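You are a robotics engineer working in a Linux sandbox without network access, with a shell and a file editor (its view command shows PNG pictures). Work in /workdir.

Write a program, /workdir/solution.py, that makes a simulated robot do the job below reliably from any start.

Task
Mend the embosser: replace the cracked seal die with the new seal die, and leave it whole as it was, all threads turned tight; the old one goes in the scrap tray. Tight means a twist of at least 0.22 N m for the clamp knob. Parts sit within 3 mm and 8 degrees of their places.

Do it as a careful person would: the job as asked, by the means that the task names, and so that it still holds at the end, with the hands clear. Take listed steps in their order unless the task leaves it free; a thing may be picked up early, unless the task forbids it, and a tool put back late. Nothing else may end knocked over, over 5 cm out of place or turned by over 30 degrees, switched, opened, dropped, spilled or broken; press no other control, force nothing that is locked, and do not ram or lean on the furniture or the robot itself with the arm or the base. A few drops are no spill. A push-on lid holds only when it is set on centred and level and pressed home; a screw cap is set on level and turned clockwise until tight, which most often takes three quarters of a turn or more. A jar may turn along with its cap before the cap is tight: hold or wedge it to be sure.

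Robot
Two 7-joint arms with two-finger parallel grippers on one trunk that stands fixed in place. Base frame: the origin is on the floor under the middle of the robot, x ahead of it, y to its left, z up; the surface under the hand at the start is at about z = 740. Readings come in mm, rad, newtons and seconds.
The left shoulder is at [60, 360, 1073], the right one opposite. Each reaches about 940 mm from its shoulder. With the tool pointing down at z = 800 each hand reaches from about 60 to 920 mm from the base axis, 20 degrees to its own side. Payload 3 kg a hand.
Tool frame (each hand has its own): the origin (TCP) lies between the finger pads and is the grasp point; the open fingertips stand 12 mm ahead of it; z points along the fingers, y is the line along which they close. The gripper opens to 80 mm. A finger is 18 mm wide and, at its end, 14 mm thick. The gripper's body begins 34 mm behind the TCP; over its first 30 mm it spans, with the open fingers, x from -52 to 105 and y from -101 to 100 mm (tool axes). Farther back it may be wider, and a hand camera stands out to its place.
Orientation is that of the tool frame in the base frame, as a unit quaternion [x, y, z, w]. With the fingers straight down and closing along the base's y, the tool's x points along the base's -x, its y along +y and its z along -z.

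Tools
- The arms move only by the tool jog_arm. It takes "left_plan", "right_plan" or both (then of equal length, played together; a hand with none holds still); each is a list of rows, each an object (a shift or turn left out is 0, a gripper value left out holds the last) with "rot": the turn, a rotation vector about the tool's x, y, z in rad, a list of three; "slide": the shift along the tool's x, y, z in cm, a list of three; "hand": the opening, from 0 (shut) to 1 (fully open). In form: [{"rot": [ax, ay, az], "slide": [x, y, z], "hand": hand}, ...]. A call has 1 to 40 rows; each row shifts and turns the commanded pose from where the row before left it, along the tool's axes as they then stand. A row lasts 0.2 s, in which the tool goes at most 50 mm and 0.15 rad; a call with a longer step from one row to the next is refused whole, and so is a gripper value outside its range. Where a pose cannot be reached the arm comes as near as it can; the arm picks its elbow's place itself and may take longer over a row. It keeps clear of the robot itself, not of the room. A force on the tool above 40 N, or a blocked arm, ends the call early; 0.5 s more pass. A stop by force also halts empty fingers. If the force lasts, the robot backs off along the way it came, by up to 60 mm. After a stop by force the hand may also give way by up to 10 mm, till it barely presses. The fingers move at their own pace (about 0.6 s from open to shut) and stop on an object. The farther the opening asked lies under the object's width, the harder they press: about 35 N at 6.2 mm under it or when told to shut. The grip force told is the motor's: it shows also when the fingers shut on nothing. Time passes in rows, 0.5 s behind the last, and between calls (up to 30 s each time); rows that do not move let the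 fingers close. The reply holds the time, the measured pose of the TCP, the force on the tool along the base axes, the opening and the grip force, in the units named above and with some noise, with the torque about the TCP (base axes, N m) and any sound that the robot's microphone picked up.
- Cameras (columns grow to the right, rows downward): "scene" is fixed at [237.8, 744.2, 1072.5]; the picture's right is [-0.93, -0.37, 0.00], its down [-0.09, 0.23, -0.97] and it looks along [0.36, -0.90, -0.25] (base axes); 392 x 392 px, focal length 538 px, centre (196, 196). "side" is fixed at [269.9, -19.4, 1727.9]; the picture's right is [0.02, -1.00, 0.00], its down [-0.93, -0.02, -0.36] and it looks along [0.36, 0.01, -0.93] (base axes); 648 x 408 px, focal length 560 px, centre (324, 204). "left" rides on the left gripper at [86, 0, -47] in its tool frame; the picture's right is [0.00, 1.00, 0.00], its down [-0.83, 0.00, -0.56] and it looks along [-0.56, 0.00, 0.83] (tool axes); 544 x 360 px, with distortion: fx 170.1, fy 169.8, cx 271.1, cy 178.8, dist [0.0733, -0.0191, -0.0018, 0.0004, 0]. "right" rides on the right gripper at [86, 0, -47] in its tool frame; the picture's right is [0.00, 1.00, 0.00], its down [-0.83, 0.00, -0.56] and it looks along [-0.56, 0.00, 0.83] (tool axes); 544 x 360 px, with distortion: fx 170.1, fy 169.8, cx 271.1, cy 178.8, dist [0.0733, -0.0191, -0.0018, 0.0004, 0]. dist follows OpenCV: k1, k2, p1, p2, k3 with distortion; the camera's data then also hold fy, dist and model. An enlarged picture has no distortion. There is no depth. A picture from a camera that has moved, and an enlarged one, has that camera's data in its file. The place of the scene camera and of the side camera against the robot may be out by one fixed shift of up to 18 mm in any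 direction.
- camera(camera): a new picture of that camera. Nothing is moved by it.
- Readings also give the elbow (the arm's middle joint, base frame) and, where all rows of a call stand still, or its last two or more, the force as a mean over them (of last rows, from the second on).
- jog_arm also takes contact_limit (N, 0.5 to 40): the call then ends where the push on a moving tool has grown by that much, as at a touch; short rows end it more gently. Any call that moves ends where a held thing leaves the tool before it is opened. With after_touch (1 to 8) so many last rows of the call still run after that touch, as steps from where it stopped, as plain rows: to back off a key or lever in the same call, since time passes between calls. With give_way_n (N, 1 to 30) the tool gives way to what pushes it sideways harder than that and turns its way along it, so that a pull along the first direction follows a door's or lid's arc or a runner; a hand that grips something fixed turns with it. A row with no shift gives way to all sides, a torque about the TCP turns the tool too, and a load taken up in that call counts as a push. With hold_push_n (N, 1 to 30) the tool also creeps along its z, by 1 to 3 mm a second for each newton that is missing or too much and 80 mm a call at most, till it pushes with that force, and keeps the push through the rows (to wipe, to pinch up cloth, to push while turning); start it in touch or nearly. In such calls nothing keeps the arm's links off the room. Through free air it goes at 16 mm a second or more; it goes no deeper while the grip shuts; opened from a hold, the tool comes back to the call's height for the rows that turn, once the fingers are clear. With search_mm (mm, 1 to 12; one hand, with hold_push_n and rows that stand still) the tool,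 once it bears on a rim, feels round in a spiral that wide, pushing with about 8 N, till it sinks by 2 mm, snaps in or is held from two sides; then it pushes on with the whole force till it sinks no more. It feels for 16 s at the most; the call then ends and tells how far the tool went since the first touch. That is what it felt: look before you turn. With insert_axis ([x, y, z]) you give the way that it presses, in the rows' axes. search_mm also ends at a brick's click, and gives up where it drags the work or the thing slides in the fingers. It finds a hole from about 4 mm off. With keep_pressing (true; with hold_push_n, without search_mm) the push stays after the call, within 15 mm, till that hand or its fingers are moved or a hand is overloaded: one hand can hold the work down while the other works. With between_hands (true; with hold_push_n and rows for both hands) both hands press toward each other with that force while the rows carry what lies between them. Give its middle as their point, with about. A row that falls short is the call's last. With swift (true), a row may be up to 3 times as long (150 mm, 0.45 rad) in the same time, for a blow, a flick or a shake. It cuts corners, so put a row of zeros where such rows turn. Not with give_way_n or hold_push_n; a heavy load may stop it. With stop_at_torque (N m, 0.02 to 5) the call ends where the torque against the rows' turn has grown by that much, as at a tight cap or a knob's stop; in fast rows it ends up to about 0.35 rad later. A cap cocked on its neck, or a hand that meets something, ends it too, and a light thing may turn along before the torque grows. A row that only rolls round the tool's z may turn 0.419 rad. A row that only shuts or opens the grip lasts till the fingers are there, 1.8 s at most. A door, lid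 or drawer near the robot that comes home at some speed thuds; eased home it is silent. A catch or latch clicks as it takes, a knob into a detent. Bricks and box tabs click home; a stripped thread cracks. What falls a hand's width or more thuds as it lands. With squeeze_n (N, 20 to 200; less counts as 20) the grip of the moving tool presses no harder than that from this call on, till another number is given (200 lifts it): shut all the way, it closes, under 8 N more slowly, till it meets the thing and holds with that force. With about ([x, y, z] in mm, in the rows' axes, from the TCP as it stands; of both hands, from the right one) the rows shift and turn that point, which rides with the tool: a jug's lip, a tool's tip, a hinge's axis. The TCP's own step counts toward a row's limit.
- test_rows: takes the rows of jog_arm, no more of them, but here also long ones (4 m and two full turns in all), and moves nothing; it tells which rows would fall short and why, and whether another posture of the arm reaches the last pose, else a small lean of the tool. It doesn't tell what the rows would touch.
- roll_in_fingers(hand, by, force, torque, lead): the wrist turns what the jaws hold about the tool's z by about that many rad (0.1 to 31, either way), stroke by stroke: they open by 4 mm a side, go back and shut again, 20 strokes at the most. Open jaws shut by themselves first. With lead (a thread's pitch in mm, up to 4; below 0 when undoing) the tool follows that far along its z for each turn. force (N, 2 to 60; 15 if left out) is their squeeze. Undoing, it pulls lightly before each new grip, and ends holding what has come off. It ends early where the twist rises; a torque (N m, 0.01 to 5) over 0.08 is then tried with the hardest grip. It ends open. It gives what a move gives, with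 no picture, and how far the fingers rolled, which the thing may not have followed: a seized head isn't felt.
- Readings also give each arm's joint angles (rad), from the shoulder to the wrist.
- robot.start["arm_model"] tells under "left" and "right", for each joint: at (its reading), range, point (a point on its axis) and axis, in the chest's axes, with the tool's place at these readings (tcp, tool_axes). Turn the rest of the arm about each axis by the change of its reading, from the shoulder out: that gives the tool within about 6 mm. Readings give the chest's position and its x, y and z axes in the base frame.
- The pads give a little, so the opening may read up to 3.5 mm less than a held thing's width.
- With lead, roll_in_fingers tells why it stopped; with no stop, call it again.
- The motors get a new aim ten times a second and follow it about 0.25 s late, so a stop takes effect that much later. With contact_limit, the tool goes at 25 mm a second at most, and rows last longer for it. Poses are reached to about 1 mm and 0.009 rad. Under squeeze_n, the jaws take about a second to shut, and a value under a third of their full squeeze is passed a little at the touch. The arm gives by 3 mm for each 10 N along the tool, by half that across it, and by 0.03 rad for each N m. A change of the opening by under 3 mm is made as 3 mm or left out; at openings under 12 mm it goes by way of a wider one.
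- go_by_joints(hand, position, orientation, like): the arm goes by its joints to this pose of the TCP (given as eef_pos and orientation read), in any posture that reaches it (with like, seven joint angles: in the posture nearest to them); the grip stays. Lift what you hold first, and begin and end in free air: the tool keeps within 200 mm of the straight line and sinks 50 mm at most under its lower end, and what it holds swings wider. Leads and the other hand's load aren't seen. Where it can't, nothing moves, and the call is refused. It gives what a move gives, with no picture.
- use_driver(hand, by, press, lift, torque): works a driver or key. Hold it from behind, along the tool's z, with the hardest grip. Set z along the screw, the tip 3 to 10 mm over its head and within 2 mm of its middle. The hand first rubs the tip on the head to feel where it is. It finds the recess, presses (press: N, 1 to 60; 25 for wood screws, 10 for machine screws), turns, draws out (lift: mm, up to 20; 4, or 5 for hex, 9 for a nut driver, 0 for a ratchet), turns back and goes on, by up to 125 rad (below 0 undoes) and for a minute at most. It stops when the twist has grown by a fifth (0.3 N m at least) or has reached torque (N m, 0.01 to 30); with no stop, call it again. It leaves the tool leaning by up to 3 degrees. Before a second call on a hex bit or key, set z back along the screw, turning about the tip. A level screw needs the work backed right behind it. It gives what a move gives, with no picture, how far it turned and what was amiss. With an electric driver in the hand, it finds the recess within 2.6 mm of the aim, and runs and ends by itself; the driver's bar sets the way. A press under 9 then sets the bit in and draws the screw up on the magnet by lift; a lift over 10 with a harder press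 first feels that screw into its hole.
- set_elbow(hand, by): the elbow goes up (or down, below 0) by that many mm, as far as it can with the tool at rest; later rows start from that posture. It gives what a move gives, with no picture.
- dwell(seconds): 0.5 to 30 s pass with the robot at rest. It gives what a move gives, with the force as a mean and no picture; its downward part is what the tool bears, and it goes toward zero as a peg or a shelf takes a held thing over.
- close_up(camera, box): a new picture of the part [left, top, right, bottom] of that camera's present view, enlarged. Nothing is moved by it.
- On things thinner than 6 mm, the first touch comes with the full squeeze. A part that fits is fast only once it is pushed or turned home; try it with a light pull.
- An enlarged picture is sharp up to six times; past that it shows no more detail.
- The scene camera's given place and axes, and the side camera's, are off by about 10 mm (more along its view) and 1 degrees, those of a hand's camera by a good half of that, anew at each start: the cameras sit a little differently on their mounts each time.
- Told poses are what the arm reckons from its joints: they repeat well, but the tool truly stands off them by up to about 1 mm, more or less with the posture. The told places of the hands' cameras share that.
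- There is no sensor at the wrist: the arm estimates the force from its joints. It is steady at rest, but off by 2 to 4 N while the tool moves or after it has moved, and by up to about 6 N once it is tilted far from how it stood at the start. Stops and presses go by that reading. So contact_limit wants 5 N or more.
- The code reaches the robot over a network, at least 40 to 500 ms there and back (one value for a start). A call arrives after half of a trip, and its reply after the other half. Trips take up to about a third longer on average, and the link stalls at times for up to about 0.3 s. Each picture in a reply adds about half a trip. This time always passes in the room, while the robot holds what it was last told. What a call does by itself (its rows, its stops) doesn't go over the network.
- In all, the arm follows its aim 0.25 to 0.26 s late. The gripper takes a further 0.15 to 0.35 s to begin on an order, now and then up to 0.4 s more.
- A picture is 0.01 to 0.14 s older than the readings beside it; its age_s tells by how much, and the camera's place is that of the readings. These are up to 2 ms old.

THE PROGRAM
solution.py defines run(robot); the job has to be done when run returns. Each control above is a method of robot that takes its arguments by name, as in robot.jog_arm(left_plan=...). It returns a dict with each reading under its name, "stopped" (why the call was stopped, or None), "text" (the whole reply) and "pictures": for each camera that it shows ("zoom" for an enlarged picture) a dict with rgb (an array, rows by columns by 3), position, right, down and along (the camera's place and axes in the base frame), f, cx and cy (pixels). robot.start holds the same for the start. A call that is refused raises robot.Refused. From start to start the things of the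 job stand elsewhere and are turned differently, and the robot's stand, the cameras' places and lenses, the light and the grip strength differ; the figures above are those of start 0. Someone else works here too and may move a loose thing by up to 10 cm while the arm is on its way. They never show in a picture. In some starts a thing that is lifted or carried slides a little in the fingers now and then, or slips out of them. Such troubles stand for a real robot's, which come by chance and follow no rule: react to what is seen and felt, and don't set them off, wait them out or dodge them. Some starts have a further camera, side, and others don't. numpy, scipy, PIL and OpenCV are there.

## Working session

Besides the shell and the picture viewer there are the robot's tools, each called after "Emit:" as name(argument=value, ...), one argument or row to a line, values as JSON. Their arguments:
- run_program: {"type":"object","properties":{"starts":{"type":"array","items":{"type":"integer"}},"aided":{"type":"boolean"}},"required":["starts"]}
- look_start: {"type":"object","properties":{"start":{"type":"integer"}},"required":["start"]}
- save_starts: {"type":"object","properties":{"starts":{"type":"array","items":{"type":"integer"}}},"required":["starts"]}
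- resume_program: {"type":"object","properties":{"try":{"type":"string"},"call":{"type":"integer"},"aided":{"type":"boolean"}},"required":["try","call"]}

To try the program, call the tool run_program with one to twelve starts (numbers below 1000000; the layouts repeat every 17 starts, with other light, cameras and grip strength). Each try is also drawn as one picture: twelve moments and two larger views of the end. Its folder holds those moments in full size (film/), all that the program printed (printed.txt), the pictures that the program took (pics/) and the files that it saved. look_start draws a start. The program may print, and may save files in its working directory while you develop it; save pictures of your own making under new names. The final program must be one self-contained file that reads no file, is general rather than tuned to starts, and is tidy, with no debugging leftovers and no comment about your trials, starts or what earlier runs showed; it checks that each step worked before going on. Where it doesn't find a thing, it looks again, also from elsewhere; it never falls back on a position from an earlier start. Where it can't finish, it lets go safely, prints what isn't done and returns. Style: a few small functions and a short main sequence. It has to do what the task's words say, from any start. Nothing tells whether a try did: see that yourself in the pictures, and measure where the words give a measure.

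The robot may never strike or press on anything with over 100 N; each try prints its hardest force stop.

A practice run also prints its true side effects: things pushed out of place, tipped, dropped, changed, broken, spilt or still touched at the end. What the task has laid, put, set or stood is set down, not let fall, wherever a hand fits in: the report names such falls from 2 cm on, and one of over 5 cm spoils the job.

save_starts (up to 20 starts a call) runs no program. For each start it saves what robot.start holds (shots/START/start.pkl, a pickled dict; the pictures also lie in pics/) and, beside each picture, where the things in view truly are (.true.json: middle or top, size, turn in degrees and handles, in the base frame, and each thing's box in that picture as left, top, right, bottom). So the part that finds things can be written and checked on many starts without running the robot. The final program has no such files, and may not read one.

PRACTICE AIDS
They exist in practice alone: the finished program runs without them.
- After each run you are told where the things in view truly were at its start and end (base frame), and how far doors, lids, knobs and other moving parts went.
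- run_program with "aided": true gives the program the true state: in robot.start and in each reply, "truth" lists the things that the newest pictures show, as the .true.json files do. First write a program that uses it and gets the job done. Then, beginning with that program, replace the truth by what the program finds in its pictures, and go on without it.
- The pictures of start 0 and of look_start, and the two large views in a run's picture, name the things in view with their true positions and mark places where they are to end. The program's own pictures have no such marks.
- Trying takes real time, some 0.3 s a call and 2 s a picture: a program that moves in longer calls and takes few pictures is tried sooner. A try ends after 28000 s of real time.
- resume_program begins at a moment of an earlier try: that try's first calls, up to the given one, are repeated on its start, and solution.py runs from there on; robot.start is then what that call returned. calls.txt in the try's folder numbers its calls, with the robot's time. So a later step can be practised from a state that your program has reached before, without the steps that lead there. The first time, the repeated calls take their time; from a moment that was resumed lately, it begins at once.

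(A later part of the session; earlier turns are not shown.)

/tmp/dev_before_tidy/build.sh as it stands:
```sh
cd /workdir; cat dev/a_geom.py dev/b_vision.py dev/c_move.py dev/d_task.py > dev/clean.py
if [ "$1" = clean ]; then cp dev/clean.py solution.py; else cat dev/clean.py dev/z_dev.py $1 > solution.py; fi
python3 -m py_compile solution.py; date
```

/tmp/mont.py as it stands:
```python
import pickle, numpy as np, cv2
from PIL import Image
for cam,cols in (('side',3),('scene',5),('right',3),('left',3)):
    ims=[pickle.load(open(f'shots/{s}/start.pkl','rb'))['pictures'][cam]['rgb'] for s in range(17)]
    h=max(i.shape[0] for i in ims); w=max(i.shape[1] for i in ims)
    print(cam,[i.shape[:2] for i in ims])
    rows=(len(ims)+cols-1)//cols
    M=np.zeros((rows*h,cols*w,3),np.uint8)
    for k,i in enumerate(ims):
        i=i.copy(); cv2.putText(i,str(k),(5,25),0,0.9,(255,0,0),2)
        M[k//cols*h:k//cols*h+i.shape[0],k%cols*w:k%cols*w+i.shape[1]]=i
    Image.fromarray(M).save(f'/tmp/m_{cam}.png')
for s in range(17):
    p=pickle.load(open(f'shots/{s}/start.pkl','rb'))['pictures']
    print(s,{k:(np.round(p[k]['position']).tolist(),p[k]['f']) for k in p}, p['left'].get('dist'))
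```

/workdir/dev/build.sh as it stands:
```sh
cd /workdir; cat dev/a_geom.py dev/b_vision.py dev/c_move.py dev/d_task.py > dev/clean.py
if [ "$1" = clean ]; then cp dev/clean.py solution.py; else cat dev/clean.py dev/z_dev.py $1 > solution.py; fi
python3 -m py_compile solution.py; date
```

Emit:
run_program(
  starts=[100,101,102,103,104,105,106,107,108,109,110,111],
)

```text
start 100: the program ran to its end; ended at 703 s after 192 calls; force stops 0; side effects: none; picture: runs/034_start100/film.png
truly, at the start (base frame, mm): seal die middle [729.0, -302.0, 748.0], turned -66.0 degrees; embosser head middle [630.0, -50.0, 806.0], turned -90.0 degrees; clamp knob middle [670.0, -50.0, 842.0], turned -90.0 degrees; cracked seal die middle [592.0, -50.0, 768.0], turned -90.0 degrees; scrap tray top [625.0, 230.0, 744.0], turned -90.0 degrees; scrap tray middle [625.0, 230.0, 754.0], turned -90.0 degrees; embosser plunger middle [590.0, -50.0, 815.0], slid to -0.0 (shut 0.0, open 4.0); leaflet middle [882.0, 14.0, 873.0], turned -96.0 degrees
truly, at the end (base frame, mm): seal die middle [592.0, -50.0, 768.0], turned -90.0 degrees; embosser head middle [630.0, -50.0, 806.0], turned -90.0 degrees; clamp knob middle [670.0, -50.0, 842.0], turned 102.0 degrees; cracked seal die middle [627.0, 229.0, 752.0], turned -124.0 degrees; scrap tray top [625.0, 230.0, 744.0], turned -90.0 degrees; scrap tray middle [625.0, 230.0, 754.0], turned -90.0 degrees
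truly, parts that move: embosser plunger slides from 0 (shut) to 4 (open) mm: -0 at the start, -0 to -0 on the way, -0 at the end
Trying again: the knob slipped out of the fingers
Trying again: the old die slipped out of the fingers
The embosser is mended.

start 101: the program ran to its end; ended at 802 s after 174 calls; force stops 0; side effects: none; picture: runs/034_start101/film.png
truly, at the start (base frame, mm): seal die middle [546.0, -77.0, 748.0], turned 130.0 degrees; embosser head middle [630.0, 50.0, 806.0], turned -90.0 degrees; clamp knob middle [670.0, 50.0, 842.0], turned -90.0 degrees; cracked seal die middle [592.0, 50.0, 768.0], turned -90.0 degrees; scrap tray top [625.0, 330.0, 744.0], turned -90.0 degrees; embosser plunger middle [590.0, 50.0, 815.0], slid to -0.0 (shut 0.0, open 4.0); scrap tray middle [625.0, 330.0, 754.0], turned -90.0 degrees
truly, at the end (base frame, mm): seal die middle [593.0, 49.0, 768.0], turned -91.0 degrees; embosser head middle [630.0, 50.0, 806.0], turned -90.0 degrees; clamp knob middle [670.0, 50.0, 842.0], turned 80.0 degrees; cracked seal die middle [628.0, 328.0, 752.0], turned -121.0 degrees; scrap tray top [625.0, 330.0, 744.0], turned -90.0 degrees; scrap tray middle [625.0, 330.0, 754.0], turned -90.0 degrees
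truly, parts that move: embosser plunger slides from 0 (shut) to 4 (open) mm: -0 at the start, -0 to -0 on the way, -0 at the end
Trying again: the knob slipped out of the fingers
The embosser is mended.

start 102: the program ran to its end; ended at 622 s after 146 calls; force stops 0; side effects: none; picture: runs/034_start102/film.png
truly, at the start (base frame, mm): seal die middle [587.0, -179.0, 748.0], turned 122.0 degrees; embosser head middle [630.0, -50.0, 806.0], turned -90.0 degrees; clamp knob middle [670.0, -50.0, 842.0], turned -90.0 degrees; cracked seal die middle [592.0, -50.0, 768.0], turned -90.0 degrees; scrap tray top [625.0, 230.0, 744.0], turned -90.0 degrees; scrap tray middle [625.0, 230.0, 754.0], turned -90.0 degrees; embosser plunger middle [590.0, -50.0, 815.0], slid to -0.0 (shut 0.0, open 4.0); leaflet middle [938.0, -167.0, 873.0], turned -89.0 degrees
truly, at the end (base frame, mm): seal die middle [593.0, -50.0, 768.0], turned -90.0 degrees; embosser head middle [630.0, -50.0, 806.0], turned -90.0 degrees; clamp knob middle [670.0, -50.0, 842.0], turned 146.0 degrees; cracked seal die middle [629.0, 228.0, 752.0], turned -120.0 degrees; scrap tray top [625.0, 230.0, 744.0], turned -90.0 degrees; scrap tray middle [625.0, 230.0, 754.0], turned -90.0 degrees
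truly, parts that move: embosser plunger slides from 0 (shut) to 4 (open) mm: -0 at the start, -0 to -0 on the way, -0 at the end
The embosser is mended.

start 103: the program ran to its end; ended at 597 s after 178 calls; force stops 0; side effects: none; picture: runs/034_start103/film.png
truly, at the start (base frame, mm): seal die middle [793.0, -17.0, 748.0], turned 139.0 degrees; embosser head middle [680.0, -50.0, 806.0], turned -90.0 degrees; clamp knob middle [720.0, -50.0, 842.0], turned -90.0 degrees; cracked seal die middle [642.0, -50.0, 768.0], turned -90.0 degrees; scrap tray top [675.0, 230.0, 744.0], turned -90.0 degrees; embosser plunger middle [640.0, -50.0, 815.0], slid to -0.0 (shut 0.0, open 4.0); scrap tray middle [675.0, 230.0, 754.0], turned -90.0 degrees
truly, at the end (base frame, mm): seal die middle [643.0, -51.0, 768.0], turned -92.0 degrees; embosser head middle [680.0, -50.0, 806.0], turned -90.0 degrees; clamp knob middle [720.0, -50.0, 842.0], turned 31.0 degrees; cracked seal die middle [673.0, 228.0, 752.0], turned 119.0 degrees; scrap tray top [675.0, 230.0, 744.0], turned -90.0 degrees; scrap tray middle [675.0, 230.0, 754.0], turned -90.0 degrees
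truly, parts that move: embosser plunger slides from 0 (shut) to 4 (open) mm: -0 at the start, -0 to -0 on the way, -0 at the end
Trying again: the head has been moved
The embosser is mended.

start 104: the program ran to its end; ended at 598 s after 146 calls; force stops 0; side effects: none; picture: runs/034_start104/film.png
truly, at the start (base frame, mm): seal die middle [666.0, 124.0, 748.0], turned 116.0 degrees; embosser head middle [730.0, 0.0, 806.0], turned -90.0 degrees; clamp knob middle [770.0, 0.0, 842.0], turned -90.0 degrees; cracked seal die middle [692.0, 0.0, 768.0], turned -90.0 degrees; scrap tray top [725.0, 280.0, 744.0], turned -90.0 degrees; scrap tray middle [725.0, 280.0, 754.0], turned -90.0 degrees; embosser plunger middle [690.0, 0.0, 815.0], slid to -0.0 (shut 0.0, open 4.0)
truly, at the end (base frame, mm): seal die middle [693.0, 0.0, 768.0], turned -91.0 degrees; embosser head middle [730.0, 0.0, 806.0], turned -90.0 degrees; clamp knob middle [770.0, 0.0, 842.0], turned -34.0 degrees; cracked seal die middle [728.0, 279.0, 752.0], turned -120.0 degrees; scrap tray top [725.0, 280.0, 744.0], turned -90.0 degrees; scrap tray middle [725.0, 280.0, 754.0], turned -90.0 degrees
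truly, parts that move: embosser plunger slides from 0 (shut) to 4 (open) mm: -0 at the start, -0 to -0 on the way, -0 at the end
The embosser is mended.

start 105: the program ran to its end; ended at 695 s after 249 calls; force stops 0; side effects: none; picture: runs/034_start105/film.png
truly, at the start (base frame, mm): seal die middle [613.0, 100.0, 748.0], turned -98.0 degrees; embosser head middle [680.0, 0.0, 806.0], turned -90.0 degrees; clamp knob middle [720.0, 0.0, 842.0], turned -90.0 degrees; cracked seal die middle [642.0, 0.0, 768.0], turned -90.0 degrees; scrap tray top [675.0, 280.0, 744.0], turned -90.0 degrees; embosser plunger middle [640.0, 0.0, 815.0], slid to -0.0 (shut 0.0, open 4.0); scrap tray middle [675.0, 280.0, 754.0], turned -90.0 degrees; leaflet middle [907.0, -1.0, 873.0], turned -97.0 degrees
truly, at the end (base frame, mm): seal die middle [642.0, 0.0, 768.0], turned -90.0 degrees; embosser head middle [680.0, 0.0, 806.0], turned -90.0 degrees; clamp knob middle [720.0, 0.0, 842.0], turned 10.0 degrees; cracked seal die middle [674.0, 280.0, 752.0], turned -120.0 degrees; scrap tray top [675.0, 280.0, 744.0], turned -90.0 degrees; scrap tray middle [675.0, 280.0, 754.0], turned -90.0 degrees
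truly, parts that move: embosser plunger slides from 0 (shut) to 4 (open) mm: -0 at the start, -0 to -0 on the way, -0 at the end
Trying again: the old die slipped out of the fingers
Trying again: the old die has been moved
The embosser is mended.

start 106: the program ran to its end; ended at 563 s after 148 calls; force stops 0; side effects: none; picture: runs/034_start106/film.png
truly, at the start (base frame, mm): seal die middle [690.0, -242.0, 748.0], turned 44.0 degrees; embosser head middle [630.0, -150.0, 806.0], turned -90.0 degrees; clamp knob middle [670.0, -150.0, 842.0], turned -90.0 degrees; cracked seal die middle [592.0, -150.0, 768.0], turned -90.0 degrees; scrap tray top [625.0, 130.0, 744.0], turned -90.0 degrees; scrap tray middle [625.0, 130.0, 754.0], turned -90.0 degrees; embosser plunger middle [590.0, -150.0, 815.0], slid to -0.0 (shut 0.0, open 4.0)
truly, at the end (base frame, mm): seal die middle [593.0, -150.0, 768.0], turned -92.0 degrees; embosser head middle [630.0, -150.0, 806.0], turned -90.0 degrees; clamp knob middle [670.0, -150.0, 842.0], turned 146.0 degrees; cracked seal die middle [627.0, 129.0, 752.0], turned -120.0 degrees; scrap tray top [625.0, 130.0, 744.0], turned -90.0 degrees; embosser plunger middle [590.0, -150.0, 815.0], slid to -0.0 (shut 0.0, open 4.0); scrap tray middle [625.0, 130.0, 754.0], turned -90.0 degrees
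truly, parts that move: embosser plunger slides from 0 (shut) to 4 (open) mm: -0 at the start, -0 to -0 on the way, -0 at the end
Trying again: the head has been moved
The embosser is mended.

start 107: the program ran to its end; ended at 616 s after 148 calls; force stops 0; side effects: none; picture: runs/034_start107/film.png
truly, at the start (base frame, mm): seal die middle [669.0, 90.0, 748.0], turned -71.0 degrees; embosser head middle [680.0, -50.0, 806.0], turned -90.0 degrees; clamp knob middle [720.0, -50.0, 842.0], turned -90.0 degrees; cracked seal die middle [642.0, -50.0, 768.0], turned -90.0 degrees; scrap tray top [675.0, 230.0, 744.0], turned -90.0 degrees; scrap tray middle [675.0, 230.0, 754.0], turned -90.0 degrees; embosser plunger middle [640.0, -50.0, 815.0], slid to -0.0 (shut 0.0, open 4.0)
truly, at the end (base frame, mm): seal die middle [642.0, -50.0, 768.0], turned -90.0 degrees; embosser head middle [680.0, -50.0, 806.0], turned -90.0 degrees; clamp knob middle [720.0, -50.0, 842.0], turned 169.0 degrees; cracked seal die middle [679.0, 229.0, 752.0], turned -120.0 degrees; scrap tray top [675.0, 230.0, 744.0], turned -90.0 degrees; scrap tray middle [675.0, 230.0, 754.0], turned -90.0 degrees
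truly, parts that move: embosser plunger slides from 0 (shut) to 4 (open) mm: -0 at the start, -0 to -0 on the way, -0 at the end
The embosser is mended.

start 108: the program ran to its end; ended at 606 s after 148 calls; force stops 0; side effects: none; picture: runs/034_start108/film.png
truly, at the start (base frame, mm): seal die middle [713.0, -168.0, 748.0], turned -12.0 degrees; embosser head middle [730.0, -50.0, 806.0], turned -90.0 degrees; clamp knob middle [770.0, -50.0, 842.0], turned -90.0 degrees; cracked seal die middle [692.0, -50.0, 768.0], turned -90.0 degrees; scrap tray top [725.0, 230.0, 744.0], turned -90.0 degrees; scrap tray middle [725.0, 230.0, 754.0], turned -90.0 degrees; embosser plunger middle [690.0, -50.0, 815.0], slid to -0.0 (shut 0.0, open 4.0)
truly, at the end (base frame, mm): seal die middle [693.0, -50.0, 768.0], turned -90.0 degrees; embosser head middle [730.0, -50.0, 806.0], turned -90.0 degrees; clamp knob middle [770.0, -50.0, 842.0], turned -168.0 degrees; cracked seal die middle [723.0, 229.0, 752.0], turned 118.0 degrees; scrap tray top [725.0, 230.0, 744.0], turned -90.0 degrees; scrap tray middle [725.0, 230.0, 754.0], turned -90.0 degrees
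truly, parts that move: embosser plunger slides from 0 (shut) to 4 (open) mm: -0 at the start, -0 to -0 on the way, -0 at the end
The embosser is mended.

start 109: the program ran to its end; ended at 607 s after 160 calls; force stops 0; side effects: none; picture: runs/034_start109/film.png
truly, at the start (base frame, mm): seal die middle [766.0, -252.0, 748.0], turned 53.0 degrees; embosser head middle [730.0, -50.0, 806.0], turned -90.0 degrees; clamp knob middle [770.0, -50.0, 842.0], turned -90.0 degrees; cracked seal die middle [692.0, -50.0, 768.0], turned -90.0 degrees; scrap tray top [725.0, 230.0, 744.0], turned -90.0 degrees; scrap tray middle [725.0, 230.0, 754.0], turned -90.0 degrees; embosser plunger middle [690.0, -50.0, 815.0], slid to -0.0 (shut 0.0, open 4.0)
truly, at the end (base frame, mm): seal die middle [693.0, -51.0, 768.0], turned -93.0 degrees; embosser head middle [730.0, -50.0, 806.0], turned -90.0 degrees; clamp knob middle [770.0, -50.0, 842.0], turned 13.0 degrees; cracked seal die middle [727.0, 229.0, 752.0], turned -120.0 degrees; scrap tray top [725.0, 230.0, 744.0], turned -90.0 degrees; scrap tray middle [725.0, 230.0, 754.0], turned -90.0 degrees
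truly, parts that move: embosser plunger slides from 0 (shut) to 4 (open) mm: -0 at the start, -0 to -0 on the way, -0 at the end
Trying again: the head has been moved
The embosser is mended.

start 110: the program ran to its end; ended at 580 s after 144 calls; force stops 0; side effects: none; picture: runs/034_start110/film.png
truly, at the start (base frame, mm): seal die middle [588.0, -165.0, 748.0], turned -10.0 degrees; embosser head middle [580.0, -50.0, 806.0], turned -90.0 degrees; clamp knob middle [620.0, -50.0, 842.0], turned -90.0 degrees; cracked seal die middle [542.0, -50.0, 768.0], turned -90.0 degrees; scrap tray top [575.0, 230.0, 744.0], turned -90.0 degrees; scrap tray middle [575.0, 230.0, 754.0], turned -90.0 degrees; embosser plunger middle [540.0, -50.0, 815.0], slid to -0.0 (shut 0.0, open 4.0); leaflet middle [840.0, -51.0, 873.0], turned -94.0 degrees
truly, at the end (base frame, mm): seal die middle [543.0, -50.0, 768.0], turned -91.0 degrees; embosser head middle [580.0, -50.0, 806.0], turned -90.0 degrees; clamp knob middle [620.0, -50.0, 842.0], turned 56.0 degrees; cracked seal die middle [578.0, 228.0, 752.0], turned -120.0 degrees; scrap tray top [575.0, 230.0, 744.0], turned -90.0 degrees; scrap tray middle [575.0, 230.0, 754.0], turned -90.0 degrees
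truly, parts that move: embosser plunger slides from 0 (shut) to 4 (open) mm: -0 at the start, -0 to -0 on the way, -0 at the end
The embosser is mended.

start 111: the program ran to its end; ended at 746 s after 232 calls; force stops 0; side effects: none; picture: runs/034_start111/film.png
truly, at the start (base frame, mm): seal die middle [704.0, -256.0, 748.0], turned 119.0 degrees; embosser head middle [730.0, -100.0, 806.0], turned -90.0 degrees; clamp knob middle [770.0, -100.0, 842.0], turned -90.0 degrees; cracked seal die middle [692.0, -100.0, 768.0], turned -90.0 degrees; scrap tray top [725.0, 180.0, 744.0], turned -90.0 degrees; scrap tray middle [725.0, 180.0, 754.0], turned -90.0 degrees; embosser plunger middle [690.0, -100.0, 815.0], slid to -0.0 (shut 0.0, open 4.0)
truly, at the end (base frame, mm): seal die middle [693.0, -100.0, 768.0], turned -91.0 degrees; embosser head middle [730.0, -100.0, 806.0], turned -90.0 degrees; clamp knob middle [770.0, -100.0, 842.0], turned 144.0 degrees; cracked seal die middle [728.0, 180.0, 752.0], turned -60.0 degrees; scrap tray top [725.0, 180.0, 744.0], turned -90.0 degrees; scrap tray middle [725.0, 180.0, 754.0], turned -90.0 degrees
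truly, parts that move: embosser plunger slides from 0 (shut) to 4 (open) mm: -0 at the start, -0 to -0 on the way, -0 at the end
Trying again: the knob slipped out of the fingers
Trying again: the knob has been moved
The embosser is mended.
```

View /workdir/runs/034_start105/film.png

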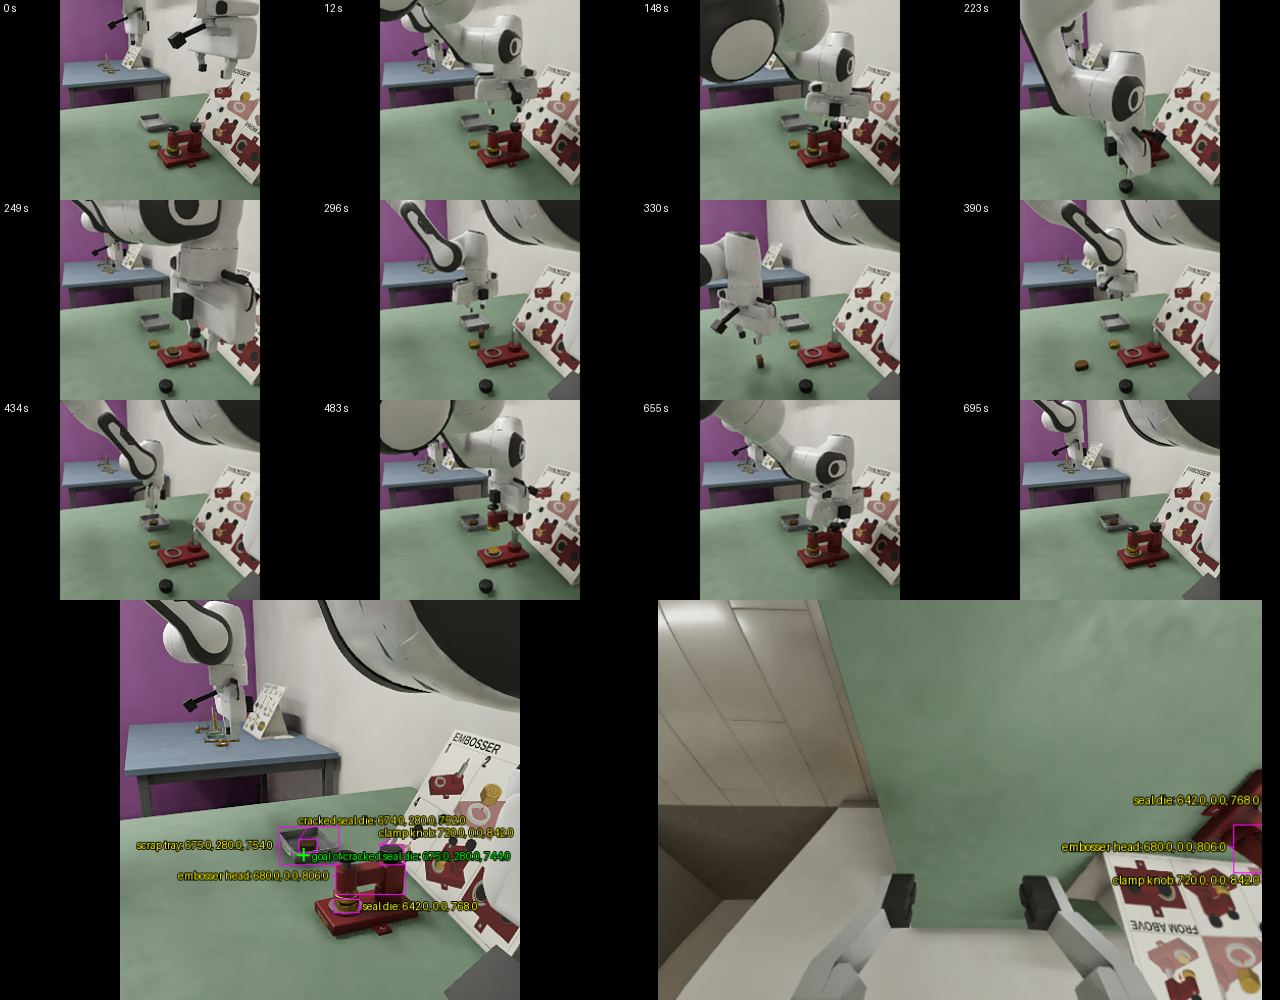

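```bash
cd /workdir && ls runs/034_start106 runs/034_start106/pics | head -90 | tr '\n' ' '; cat runs/034_start106/printed.txt; cat dev/mont.py
```

```text
runs/034_start106: calls.txt film film.png pics printed.txt solution.py  runs/034_start106/pics: 000_left.json 000_left.png 000_right.json 000_right.png 000_scene.json 000_scene.png 000_side.json 000_side.png 001_left.json 001_left.png 002_right.json 002_right.png 006_right.json 006_right.png 007_zoom.json 007_zoom.png 009_zoom.json 009_zoom.png 012_zoom.json 012_zoom.png 014_zoom.json 014_zoom.png 030_zoom.json 030_zoom.png 036_zoom.json 036_zoom.png 049_zoom.json 049_zoom.png 054_zoom.json 054_zoom.png 056_right.json 056_right.png 057_zoom.json 057_zoom.png 069_zoom.json 069_zoom.png 070_zoom.json 070_zoom.png 075_zoom.json 075_zoom.png 076_zoom.json 076_zoom.png 081_right.json 081_right.png 082_zoom.json 082_zoom.png 086_zoom.json 086_zoom.png 095_zoom.json 095_zoom.png 103_zoom.json 103_zoom.png 105_right.json 105_right.png 106_zoom.json 106_zoom.png 109_zoom.json 109_zoom.png 113_right.json 113_right.png 117_right.json 117_right.png 119_right.json 119_right.png 120_zoom.json 120_zoom.png 123_zoom.json 123_zoom.png 131_zoom.json 131_zoom.png 136_zoom.json 136_zoom.png 141_right.json 141_right.png 142_zoom.json 142_zoom.png 146_zoom.json 146_zoom.png 153_zoom.json 153_zoom.png 166_zoom.json Trying again: the head has been moved
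The embosser is mended.
import sys, numpy as np, cv2
from PIL import Image
def mont(ims, out, cols=3, scale=1.0):
    h=max(i.shape[0] for i in ims); w=max(i.shape[1] for i in ims)
    rows=(len(ims)+cols-1)//cols
    M=np.zeros((rows*h,cols*w,3),np.uint8)
    for k,i in enumerate(ims): M[k//cols*h:k//cols*h+i.shape[0],k%cols*w:k%cols*w+i.shape[1]]=i
    if scale!=1: M=cv2.resize(M,None,fx=scale,fy=scale,interpolation=cv2.INTER_AREA)
    Image.fromarray(M).save(out)
if __name__=='__main__':
    cols=int(sys.argv[1]); ims=[]
    for f in sys.argv[2:]:
        i=np.array(Image.open(f).convert('RGB')); cv2.putText(i,f.split('/')[-1][:-4],(3,14),0,0.5,(255,255,0),1); ims.append(i)
    mont(ims,'/tmp/m.png',cols)
```

```bash
cd /workdir/runs/034_start106/pics && python3 /workdir/dev/mont.py 3 105_right.png 106_zoom.png 109_zoom.png 113_right.png 117_right.png 119_right.png
```

```text
(no output)
```

View /tmp/m.png

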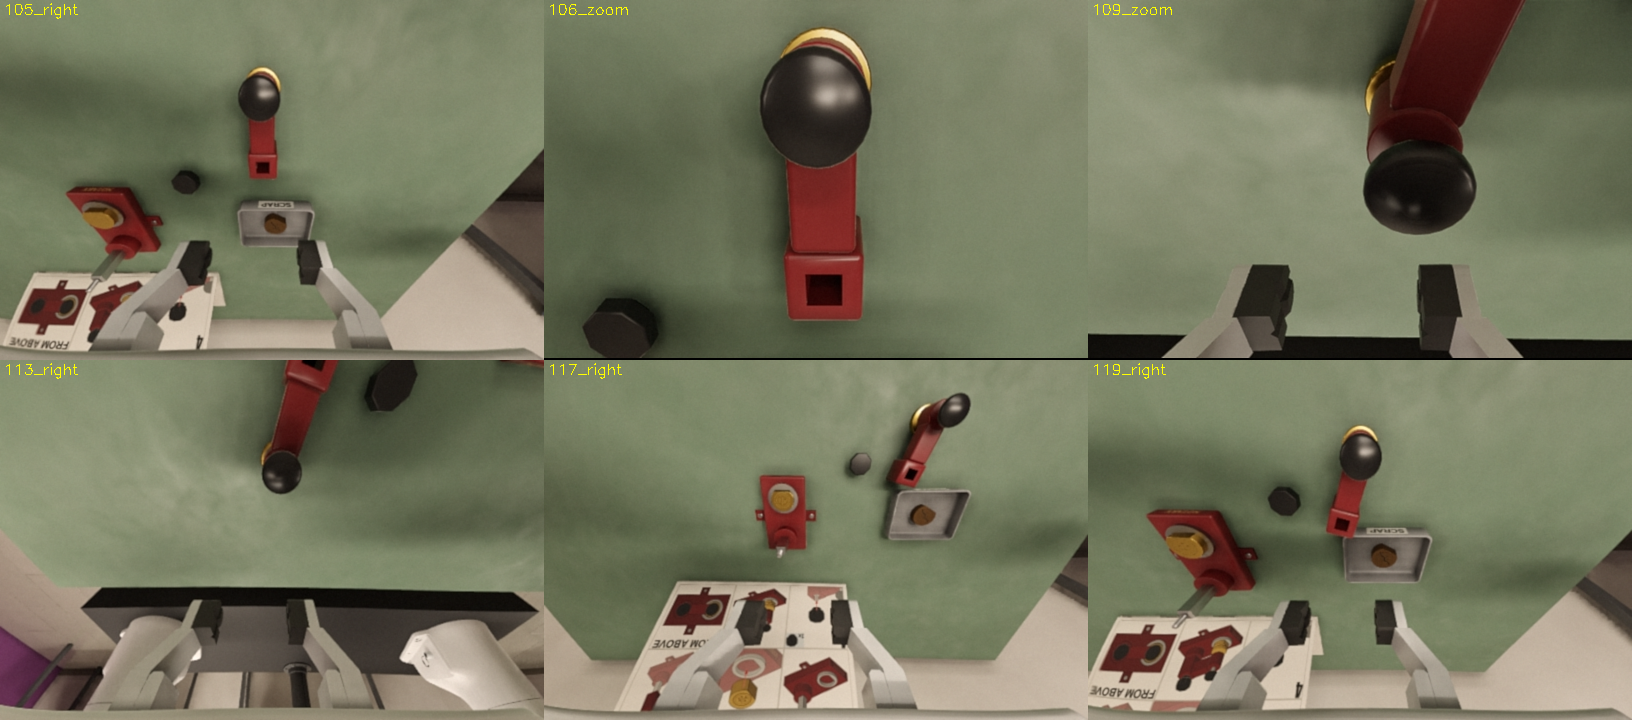

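```bash
cd /workdir && cp solution.py /workdir/dev/final_034.py && bash dev/build.sh
```

```text
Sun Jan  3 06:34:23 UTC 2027
```

Emit:
run_program(
  starts=[44,45,46,47,48,61,62,63,64,65,52,53],
  aided=true,
)

```text
start 44: the program ran to its end; ended at 624 s after 169 calls; force stops 0; side effects: none; picture: runs/035_start44/film.png
truly, at the start (base frame, mm): seal die middle [600.0, -131.0, 748.0], turned 179.0 degrees; embosser head middle [730.0, -150.0, 806.0], turned -90.0 degrees; clamp knob middle [770.0, -150.0, 842.0], turned -90.0 degrees; cracked seal die middle [692.0, -150.0, 768.0], turned -90.0 degrees; scrap tray top [725.0, 130.0, 744.0], turned -90.0 degrees; scrap tray middle [725.0, 130.0, 754.0], turned -90.0 degrees; embosser plunger middle [690.0, -150.0, 815.0], slid to -0.0 (shut 0.0, open 4.0)
truly, at the end (base frame, mm): seal die middle [693.0, -149.0, 768.0], turned -89.0 degrees; embosser head middle [730.0, -150.0, 806.0], turned -91.0 degrees; clamp knob middle [770.0, -150.0, 842.0], turned 102.0 degrees; cracked seal die middle [727.0, 130.0, 752.0], turned -120.0 degrees; scrap tray top [725.0, 130.0, 744.0], turned -90.0 degrees; embosser plunger middle [690.0, -149.0, 815.0], slid to -0.0 (shut 0.0, open 4.0)
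truly, parts that move: embosser plunger slides from 0 (shut) to 4 (open) mm: -0 at the start, -0 to -0 on the way, -0 at the end
The embosser is mended.

start 45: the program ran to its end; ended at 950 s after 198 calls; force stops 0; side effects: none; picture: runs/035_start45/film.png
truly, at the start (base frame, mm): seal die middle [751.0, 44.0, 748.0], turned -135.0 degrees; embosser head middle [730.0, -100.0, 806.0], turned -90.0 degrees; clamp knob middle [770.0, -100.0, 842.0], turned -90.0 degrees; cracked seal die middle [692.0, -100.0, 768.0], turned -90.0 degrees; scrap tray top [725.0, 180.0, 744.0], turned -90.0 degrees; embosser plunger middle [690.0, -100.0, 815.0], slid to -0.0 (shut 0.0, open 4.0); scrap tray middle [725.0, 180.0, 754.0], turned -90.0 degrees
truly, at the end (base frame, mm): seal die middle [693.0, -100.0, 768.0], turned -90.0 degrees; embosser head middle [730.0, -100.0, 806.0], turned -90.0 degrees; clamp knob middle [770.0, -100.0, 842.0], turned 80.0 degrees; cracked seal die middle [728.0, 179.0, 752.0], turned -120.0 degrees; scrap tray top [725.0, 180.0, 744.0], turned -90.0 degrees; scrap tray middle [725.0, 180.0, 754.0], turned -90.0 degrees
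truly, parts that move: embosser plunger slides from 0 (shut) to 4 (open) mm: -0 at the start, -0 to -0 on the way, -0 at the end
Trying again: the knob slipped out of the fingers
Trying again: the knob could not be measured
Trying again: the knob could not be measured
Trying again: the knob could not be measured
The embosser is mended.

start 46: the program ran to its end; ended at 576 s after 142 calls; force stops 0; side effects: none; picture: runs/035_start46/film.png
truly, at the start (base frame, mm): seal die middle [440.0, -74.0, 748.0], turned -60.0 degrees; embosser head middle [580.0, -150.0, 806.0], turned -90.0 degrees; clamp knob middle [620.0, -150.0, 842.0], turned -90.0 degrees; cracked seal die middle [542.0, -150.0, 768.0], turned -90.0 degrees; scrap tray top [575.0, 130.0, 744.0], turned -90.0 degrees; embosser plunger middle [540.0, -150.0, 815.0], slid to -0.0 (shut 0.0, open 4.0); scrap tray middle [575.0, 130.0, 754.0], turned -90.0 degrees; leaflet middle [889.0, -42.0, 873.0], turned -69.0 degrees
truly, at the end (base frame, mm): seal die middle [542.0, -150.0, 768.0], turned -89.0 degrees; embosser head middle [580.0, -150.0, 806.0], turned -90.0 degrees; clamp knob middle [620.0, -150.0, 842.0], turned 58.0 degrees; cracked seal die middle [573.0, 131.0, 752.0], turned 60.0 degrees; scrap tray top [575.0, 130.0, 744.0], turned -90.0 degrees; embosser plunger middle [540.0, -150.0, 815.0], slid to -0.0 (shut 0.0, open 4.0); scrap tray middle [575.0, 130.0, 754.0], turned -90.0 degrees
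truly, parts that move: embosser plunger slides from 0 (shut) to 4 (open) mm: -0 at the start, -0 to -0 on the way, -0 at the end
The embosser is mended.

start 47: the program ran to its end; ended at 597 s after 145 calls; force stops 0; side effects: none; picture: runs/035_start47/film.png
truly, at the start (base frame, mm): seal die middle [722.0, -228.0, 748.0], turned 6.0 degrees; embosser head middle [680.0, -50.0, 806.0], turned -90.0 degrees; clamp knob middle [720.0, -50.0, 842.0], turned -90.0 degrees; cracked seal die middle [642.0, -50.0, 768.0], turned -90.0 degrees; scrap tray top [675.0, 230.0, 744.0], turned -90.0 degrees; embosser plunger middle [640.0, -50.0, 815.0], slid to -0.0 (shut 0.0, open 4.0); scrap tray middle [675.0, 230.0, 754.0], turned -90.0 degrees
truly, at the end (base frame, mm): seal die middle [643.0, -50.0, 768.0], turned -90.0 degrees; embosser head middle [680.0, -50.0, 806.0], turned -91.0 degrees; clamp knob middle [720.0, -50.0, 842.0], turned 101.0 degrees; cracked seal die middle [677.0, 228.0, 752.0], turned -119.0 degrees; scrap tray top [675.0, 230.0, 744.0], turned -90.0 degrees; scrap tray middle [675.0, 230.0, 754.0], turned -90.0 degrees
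truly, parts that move: embosser plunger slides from 0 (shut) to 4 (open) mm: -0 at the start, -0 to -0 on the way, -0 at the end
The embosser is mended.

start 48: the program ran to its end; ended at 581 s after 147 calls; force stops 0; side effects: none; picture: runs/035_start48/film.png
truly, at the start (base frame, mm): seal die middle [517.0, -133.0, 748.0], turned 104.0 degrees; embosser head middle [630.0, 0.0, 806.0], turned -90.0 degrees; clamp knob middle [670.0, 0.0, 842.0], turned -90.0 degrees; cracked seal die middle [592.0, 0.0, 768.0], turned -90.0 degrees; scrap tray top [625.0, 280.0, 744.0], turned -90.0 degrees; embosser plunger middle [590.0, 0.0, 815.0], slid to -0.0 (shut 0.0, open 4.0); scrap tray middle [625.0, 280.0, 754.0], turned -90.0 degrees; leaflet middle [859.0, 22.0, 873.0], turned -81.0 degrees
truly, at the end (base frame, mm): seal die middle [592.0, 0.0, 768.0], turned -91.0 degrees; embosser head middle [630.0, 0.0, 806.0], turned -90.0 degrees; clamp knob middle [670.0, 0.0, 842.0], turned 80.0 degrees; cracked seal die middle [624.0, 279.0, 752.0], turned 119.0 degrees; scrap tray top [625.0, 280.0, 744.0], turned -90.0 degrees; scrap tray middle [625.0, 280.0, 754.0], turned -90.0 degrees
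truly, parts that move: embosser plunger slides from 0 (shut) to 4 (open) mm: -0 at the start, -0 to -0 on the way, -0 at the end
The embosser is mended.

start 61: the program ran to its end; ended at 665 s after 177 calls; force stops 0; side effects: none; picture: runs/035_start61/film.png
truly, at the start (base frame, mm): seal die middle [600.0, -131.0, 748.0], turned 179.0 degrees; embosser head middle [730.0, -150.0, 806.0], turned -90.0 degrees; clamp knob middle [770.0, -150.0, 842.0], turned -90.0 degrees; cracked seal die middle [692.0, -150.0, 768.0], turned -90.0 degrees; scrap tray top [725.0, 130.0, 744.0], turned -90.0 degrees; embosser plunger middle [690.0, -150.0, 815.0], slid to -0.0 (shut 0.0, open 4.0); scrap tray middle [725.0, 130.0, 754.0], turned -90.0 degrees
truly, at the end (base frame, mm): seal die middle [693.0, -150.0, 768.0], turned -89.0 degrees; embosser head middle [730.0, -150.0, 806.0], turned -90.0 degrees; clamp knob middle [770.0, -150.0, 842.0], turned 55.0 degrees; cracked seal die middle [728.0, 129.0, 752.0], turned -120.0 degrees; scrap tray top [725.0, 130.0, 744.0], turned -90.0 degrees; embosser plunger middle [690.0, -150.0, 815.0], slid to -0.0 (shut 0.0, open 4.0)
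truly, parts that move: embosser plunger slides from 0 (shut) to 4 (open) mm: -0 at the start, -0 to -0 on the way, -0 at the end
Trying again: the head has been moved
The embosser is mended.

start 62: the program ran to its end; ended at 583 s after 146 calls; force stops 0; side effects: none; picture: runs/035_start62/film.png
truly, at the start (base frame, mm): seal die middle [751.0, 44.0, 748.0], turned -135.0 degrees; embosser head middle [730.0, -100.0, 806.0], turned -90.0 degrees; clamp knob middle [770.0, -100.0, 842.0], turned -90.0 degrees; cracked seal die middle [692.0, -100.0, 768.0], turned -90.0 degrees; scrap tray top [725.0, 180.0, 744.0], turned -90.0 degrees; embosser plunger middle [690.0, -100.0, 815.0], slid to -0.0 (shut 0.0, open 4.0); scrap tray middle [725.0, 180.0, 754.0], turned -90.0 degrees
truly, at the end (base frame, mm): seal die middle [692.0, -100.0, 768.0], turned -89.0 degrees; embosser head middle [730.0, -100.0, 806.0], turned -90.0 degrees; clamp knob middle [770.0, -100.0, 842.0], turned -169.0 degrees; cracked seal die middle [727.0, 179.0, 752.0], turned -119.0 degrees; scrap tray top [725.0, 180.0, 744.0], turned -90.0 degrees; scrap tray middle [725.0, 180.0, 754.0], turned -90.0 degrees
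truly, parts that move: embosser plunger slides from 0 (shut) to 4 (open) mm: -0 at the start, -0 to -0 on the way, -0 at the end
The embosser is mended.

start 63: the program ran to its end; ended at 559 s after 143 calls; force stops 0; side effects: none; picture: runs/035_start63/film.png
truly, at the start (base frame, mm): seal die middle [440.0, -73.0, 748.0], turned -60.0 degrees; embosser head middle [580.0, -150.0, 806.0], turned -90.0 degrees; clamp knob middle [620.0, -150.0, 842.0], turned -90.0 degrees; cracked seal die middle [542.0, -150.0, 768.0], turned -90.0 degrees; scrap tray top [575.0, 130.0, 744.0], turned -90.0 degrees; embosser plunger middle [540.0, -150.0, 815.0], slid to -0.0 (shut 0.0, open 4.0); scrap tray middle [575.0, 130.0, 754.0], turned -90.0 degrees
truly, at the end (base frame, mm): seal die middle [440.0, -73.0, 748.0], turned -60.0 degrees; embosser head middle [580.0, -150.0, 806.0], turned -90.0 degrees; clamp knob middle [608.0, -84.0, 758.0], turned 20.0 degrees; cracked seal die middle [542.0, -150.0, 768.0], turned -90.0 degrees; scrap tray top [575.0, 130.0, 744.0], turned -90.0 degrees; embosser plunger middle [540.0, -150.0, 814.0], slid to -0.0 (shut 0.0, open 4.0); leaflet middle [889.0, -42.0, 873.0], turned -69.0 degrees; scrap tray middle [575.0, 130.0, 754.0], turned -90.0 degrees
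truly, parts that move: embosser plunger slides from 0 (shut) to 4 (open) mm: -0 at the start, -0 to -0 on the way, -0 at the end
Trying again: the knob slipped out of the fingers
Trying again: the knob did not come off
Trying again: the knob could not be measured
Trying again: the knob could not be measured
Trying again: the knob could not be measured
Trying again: the knob could not be measured
Trying again: the knob could not be measured
Trying again: the arm stopped short of its goal
Trying again: the arm stopped short of its goal
Trying again: the arm stopped short of its goal
Trying again: the arm stopped short of its goal
Trying again: the arm stopped short of its goal
Stopped: the knob could not be brought to the table. Not done: knob to the table, head to the table, old die to the tray, new die to the embosser, head to the embosser, knob to the embosser

start 64: the program ran to its end; ended at 617 s after 152 calls; force stops 0; side effects: none; picture: runs/035_start64/film.png
truly, at the start (base frame, mm): seal die middle [722.0, -228.0, 748.0], turned 6.0 degrees; embosser head middle [680.0, -50.0, 806.0], turned -90.0 degrees; clamp knob middle [720.0, -50.0, 842.0], turned -90.0 degrees; cracked seal die middle [642.0, -50.0, 768.0], turned -90.0 degrees; scrap tray top [675.0, 230.0, 744.0], turned -90.0 degrees; scrap tray middle [675.0, 230.0, 754.0], turned -90.0 degrees; embosser plunger middle [640.0, -50.0, 815.0], slid to -0.0 (shut 0.0, open 4.0); leaflet middle [967.0, 35.0, 873.0], turned -89.0 degrees
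truly, at the end (base frame, mm): seal die middle [643.0, -49.0, 768.0], turned -90.0 degrees; embosser head middle [680.0, -50.0, 806.0], turned -90.0 degrees; clamp knob middle [720.0, -50.0, 842.0], turned 80.0 degrees; cracked seal die middle [676.0, 228.0, 752.0], turned -121.0 degrees; scrap tray top [675.0, 230.0, 744.0], turned -90.0 degrees; scrap tray middle [675.0, 230.0, 754.0], turned -90.0 degrees
truly, parts that move: embosser plunger slides from 0 (shut) to 4 (open) mm: -0 at the start, -0 to -0 on the way, -0 at the end
The embosser is mended.

start 65: the program ran to its end; ended at 630 s after 167 calls; force stops 0; side effects: none; picture: runs/035_start65/film.png
truly, at the start (base frame, mm): seal die middle [517.0, -133.0, 748.0], turned 104.0 degrees; embosser head middle [630.0, 0.0, 806.0], turned -90.0 degrees; clamp knob middle [670.0, 0.0, 842.0], turned -90.0 degrees; cracked seal die middle [592.0, 0.0, 768.0], turned -90.0 degrees; scrap tray top [625.0, 280.0, 744.0], turned -90.0 degrees; scrap tray middle [625.0, 280.0, 754.0], turned -90.0 degrees; embosser plunger middle [590.0, 0.0, 815.0], slid to -0.0 (shut 0.0, open 4.0)
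truly, at the end (base frame, mm): seal die middle [592.0, 0.0, 768.0], turned -91.0 degrees; embosser head middle [630.0, 0.0, 806.0], turned -90.0 degrees; clamp knob middle [670.0, 0.0, 842.0], turned -169.0 degrees; cracked seal die middle [628.0, 279.0, 752.0], turned -120.0 degrees; scrap tray top [625.0, 280.0, 744.0], turned -90.0 degrees; scrap tray middle [625.0, 280.0, 754.0], turned -90.0 degrees
truly, parts that move: embosser plunger slides from 0 (shut) to 4 (open) mm: -0 at the start, -0 to -0 on the way, -0 at the end
Trying again: the embosser's outline does not fit the pictures
Trying again: the new die has been moved
The embosser is mended.

start 52: the program ran to its end; ended at 580 s after 169 calls; force stops 0; side effects: none; picture: runs/035_start52/film.png
truly, at the start (base frame, mm): seal die middle [793.0, -17.0, 748.0], turned 139.0 degrees; embosser head middle [680.0, -50.0, 806.0], turned -90.0 degrees; clamp knob middle [720.0, -50.0, 842.0], turned -90.0 degrees; cracked seal die middle [642.0, -50.0, 768.0], turned -90.0 degrees; scrap tray top [675.0, 230.0, 744.0], turned -90.0 degrees; embosser plunger middle [640.0, -50.0, 815.0], slid to -0.0 (shut 0.0, open 4.0); scrap tray middle [675.0, 230.0, 754.0], turned -90.0 degrees
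truly, at the end (base frame, mm): seal die middle [643.0, -50.0, 768.0], turned -92.0 degrees; embosser head middle [680.0, -50.0, 806.0], turned -90.0 degrees; clamp knob middle [720.0, -50.0, 842.0], turned -58.0 degrees; scrap tray top [675.0, 230.0, 744.0], turned -90.0 degrees; scrap tray middle [675.0, 230.0, 754.0], turned -90.0 degrees
truly, parts that move: embosser plunger slides from 0 (shut) to 4 (open) mm: -0 at the start, -0 to -0 on the way, -0 at the end
The embosser is mended.

start 53: the program ran to its end; ended at 561 s after 137 calls; force stops 0; side effects: none; picture: runs/035_start53/film.png
truly, at the start (base frame, mm): seal die middle [666.0, 124.0, 748.0], turned 116.0 degrees; embosser head middle [730.0, 0.0, 806.0], turned -90.0 degrees; clamp knob middle [770.0, 0.0, 842.0], turned -90.0 degrees; cracked seal die middle [692.0, 0.0, 768.0], turned -90.0 degrees; scrap tray top [725.0, 280.0, 744.0], turned -90.0 degrees; scrap tray middle [725.0, 280.0, 754.0], turned -90.0 degrees; embosser plunger middle [690.0, 0.0, 815.0], slid to -0.0 (shut 0.0, open 4.0); leaflet middle [936.0, -20.0, 873.0], turned -99.0 degrees
truly, at the end (base frame, mm): seal die middle [693.0, -1.0, 768.0], turned -93.0 degrees; embosser head middle [730.0, 0.0, 806.0], turned -90.0 degrees; clamp knob middle [770.0, 0.0, 842.0], turned -123.0 degrees; cracked seal die middle [727.0, 280.0, 752.0], turned -119.0 degrees; scrap tray top [725.0, 280.0, 744.0], turned -90.0 degrees; scrap tray middle [725.0, 280.0, 754.0], turned -90.0 degrees
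truly, parts that move: embosser plunger slides from 0 (shut) to 4 (open) mm: -0 at the start, -0 to -0 on the way, -0 at the end
The embosser is mended.
```

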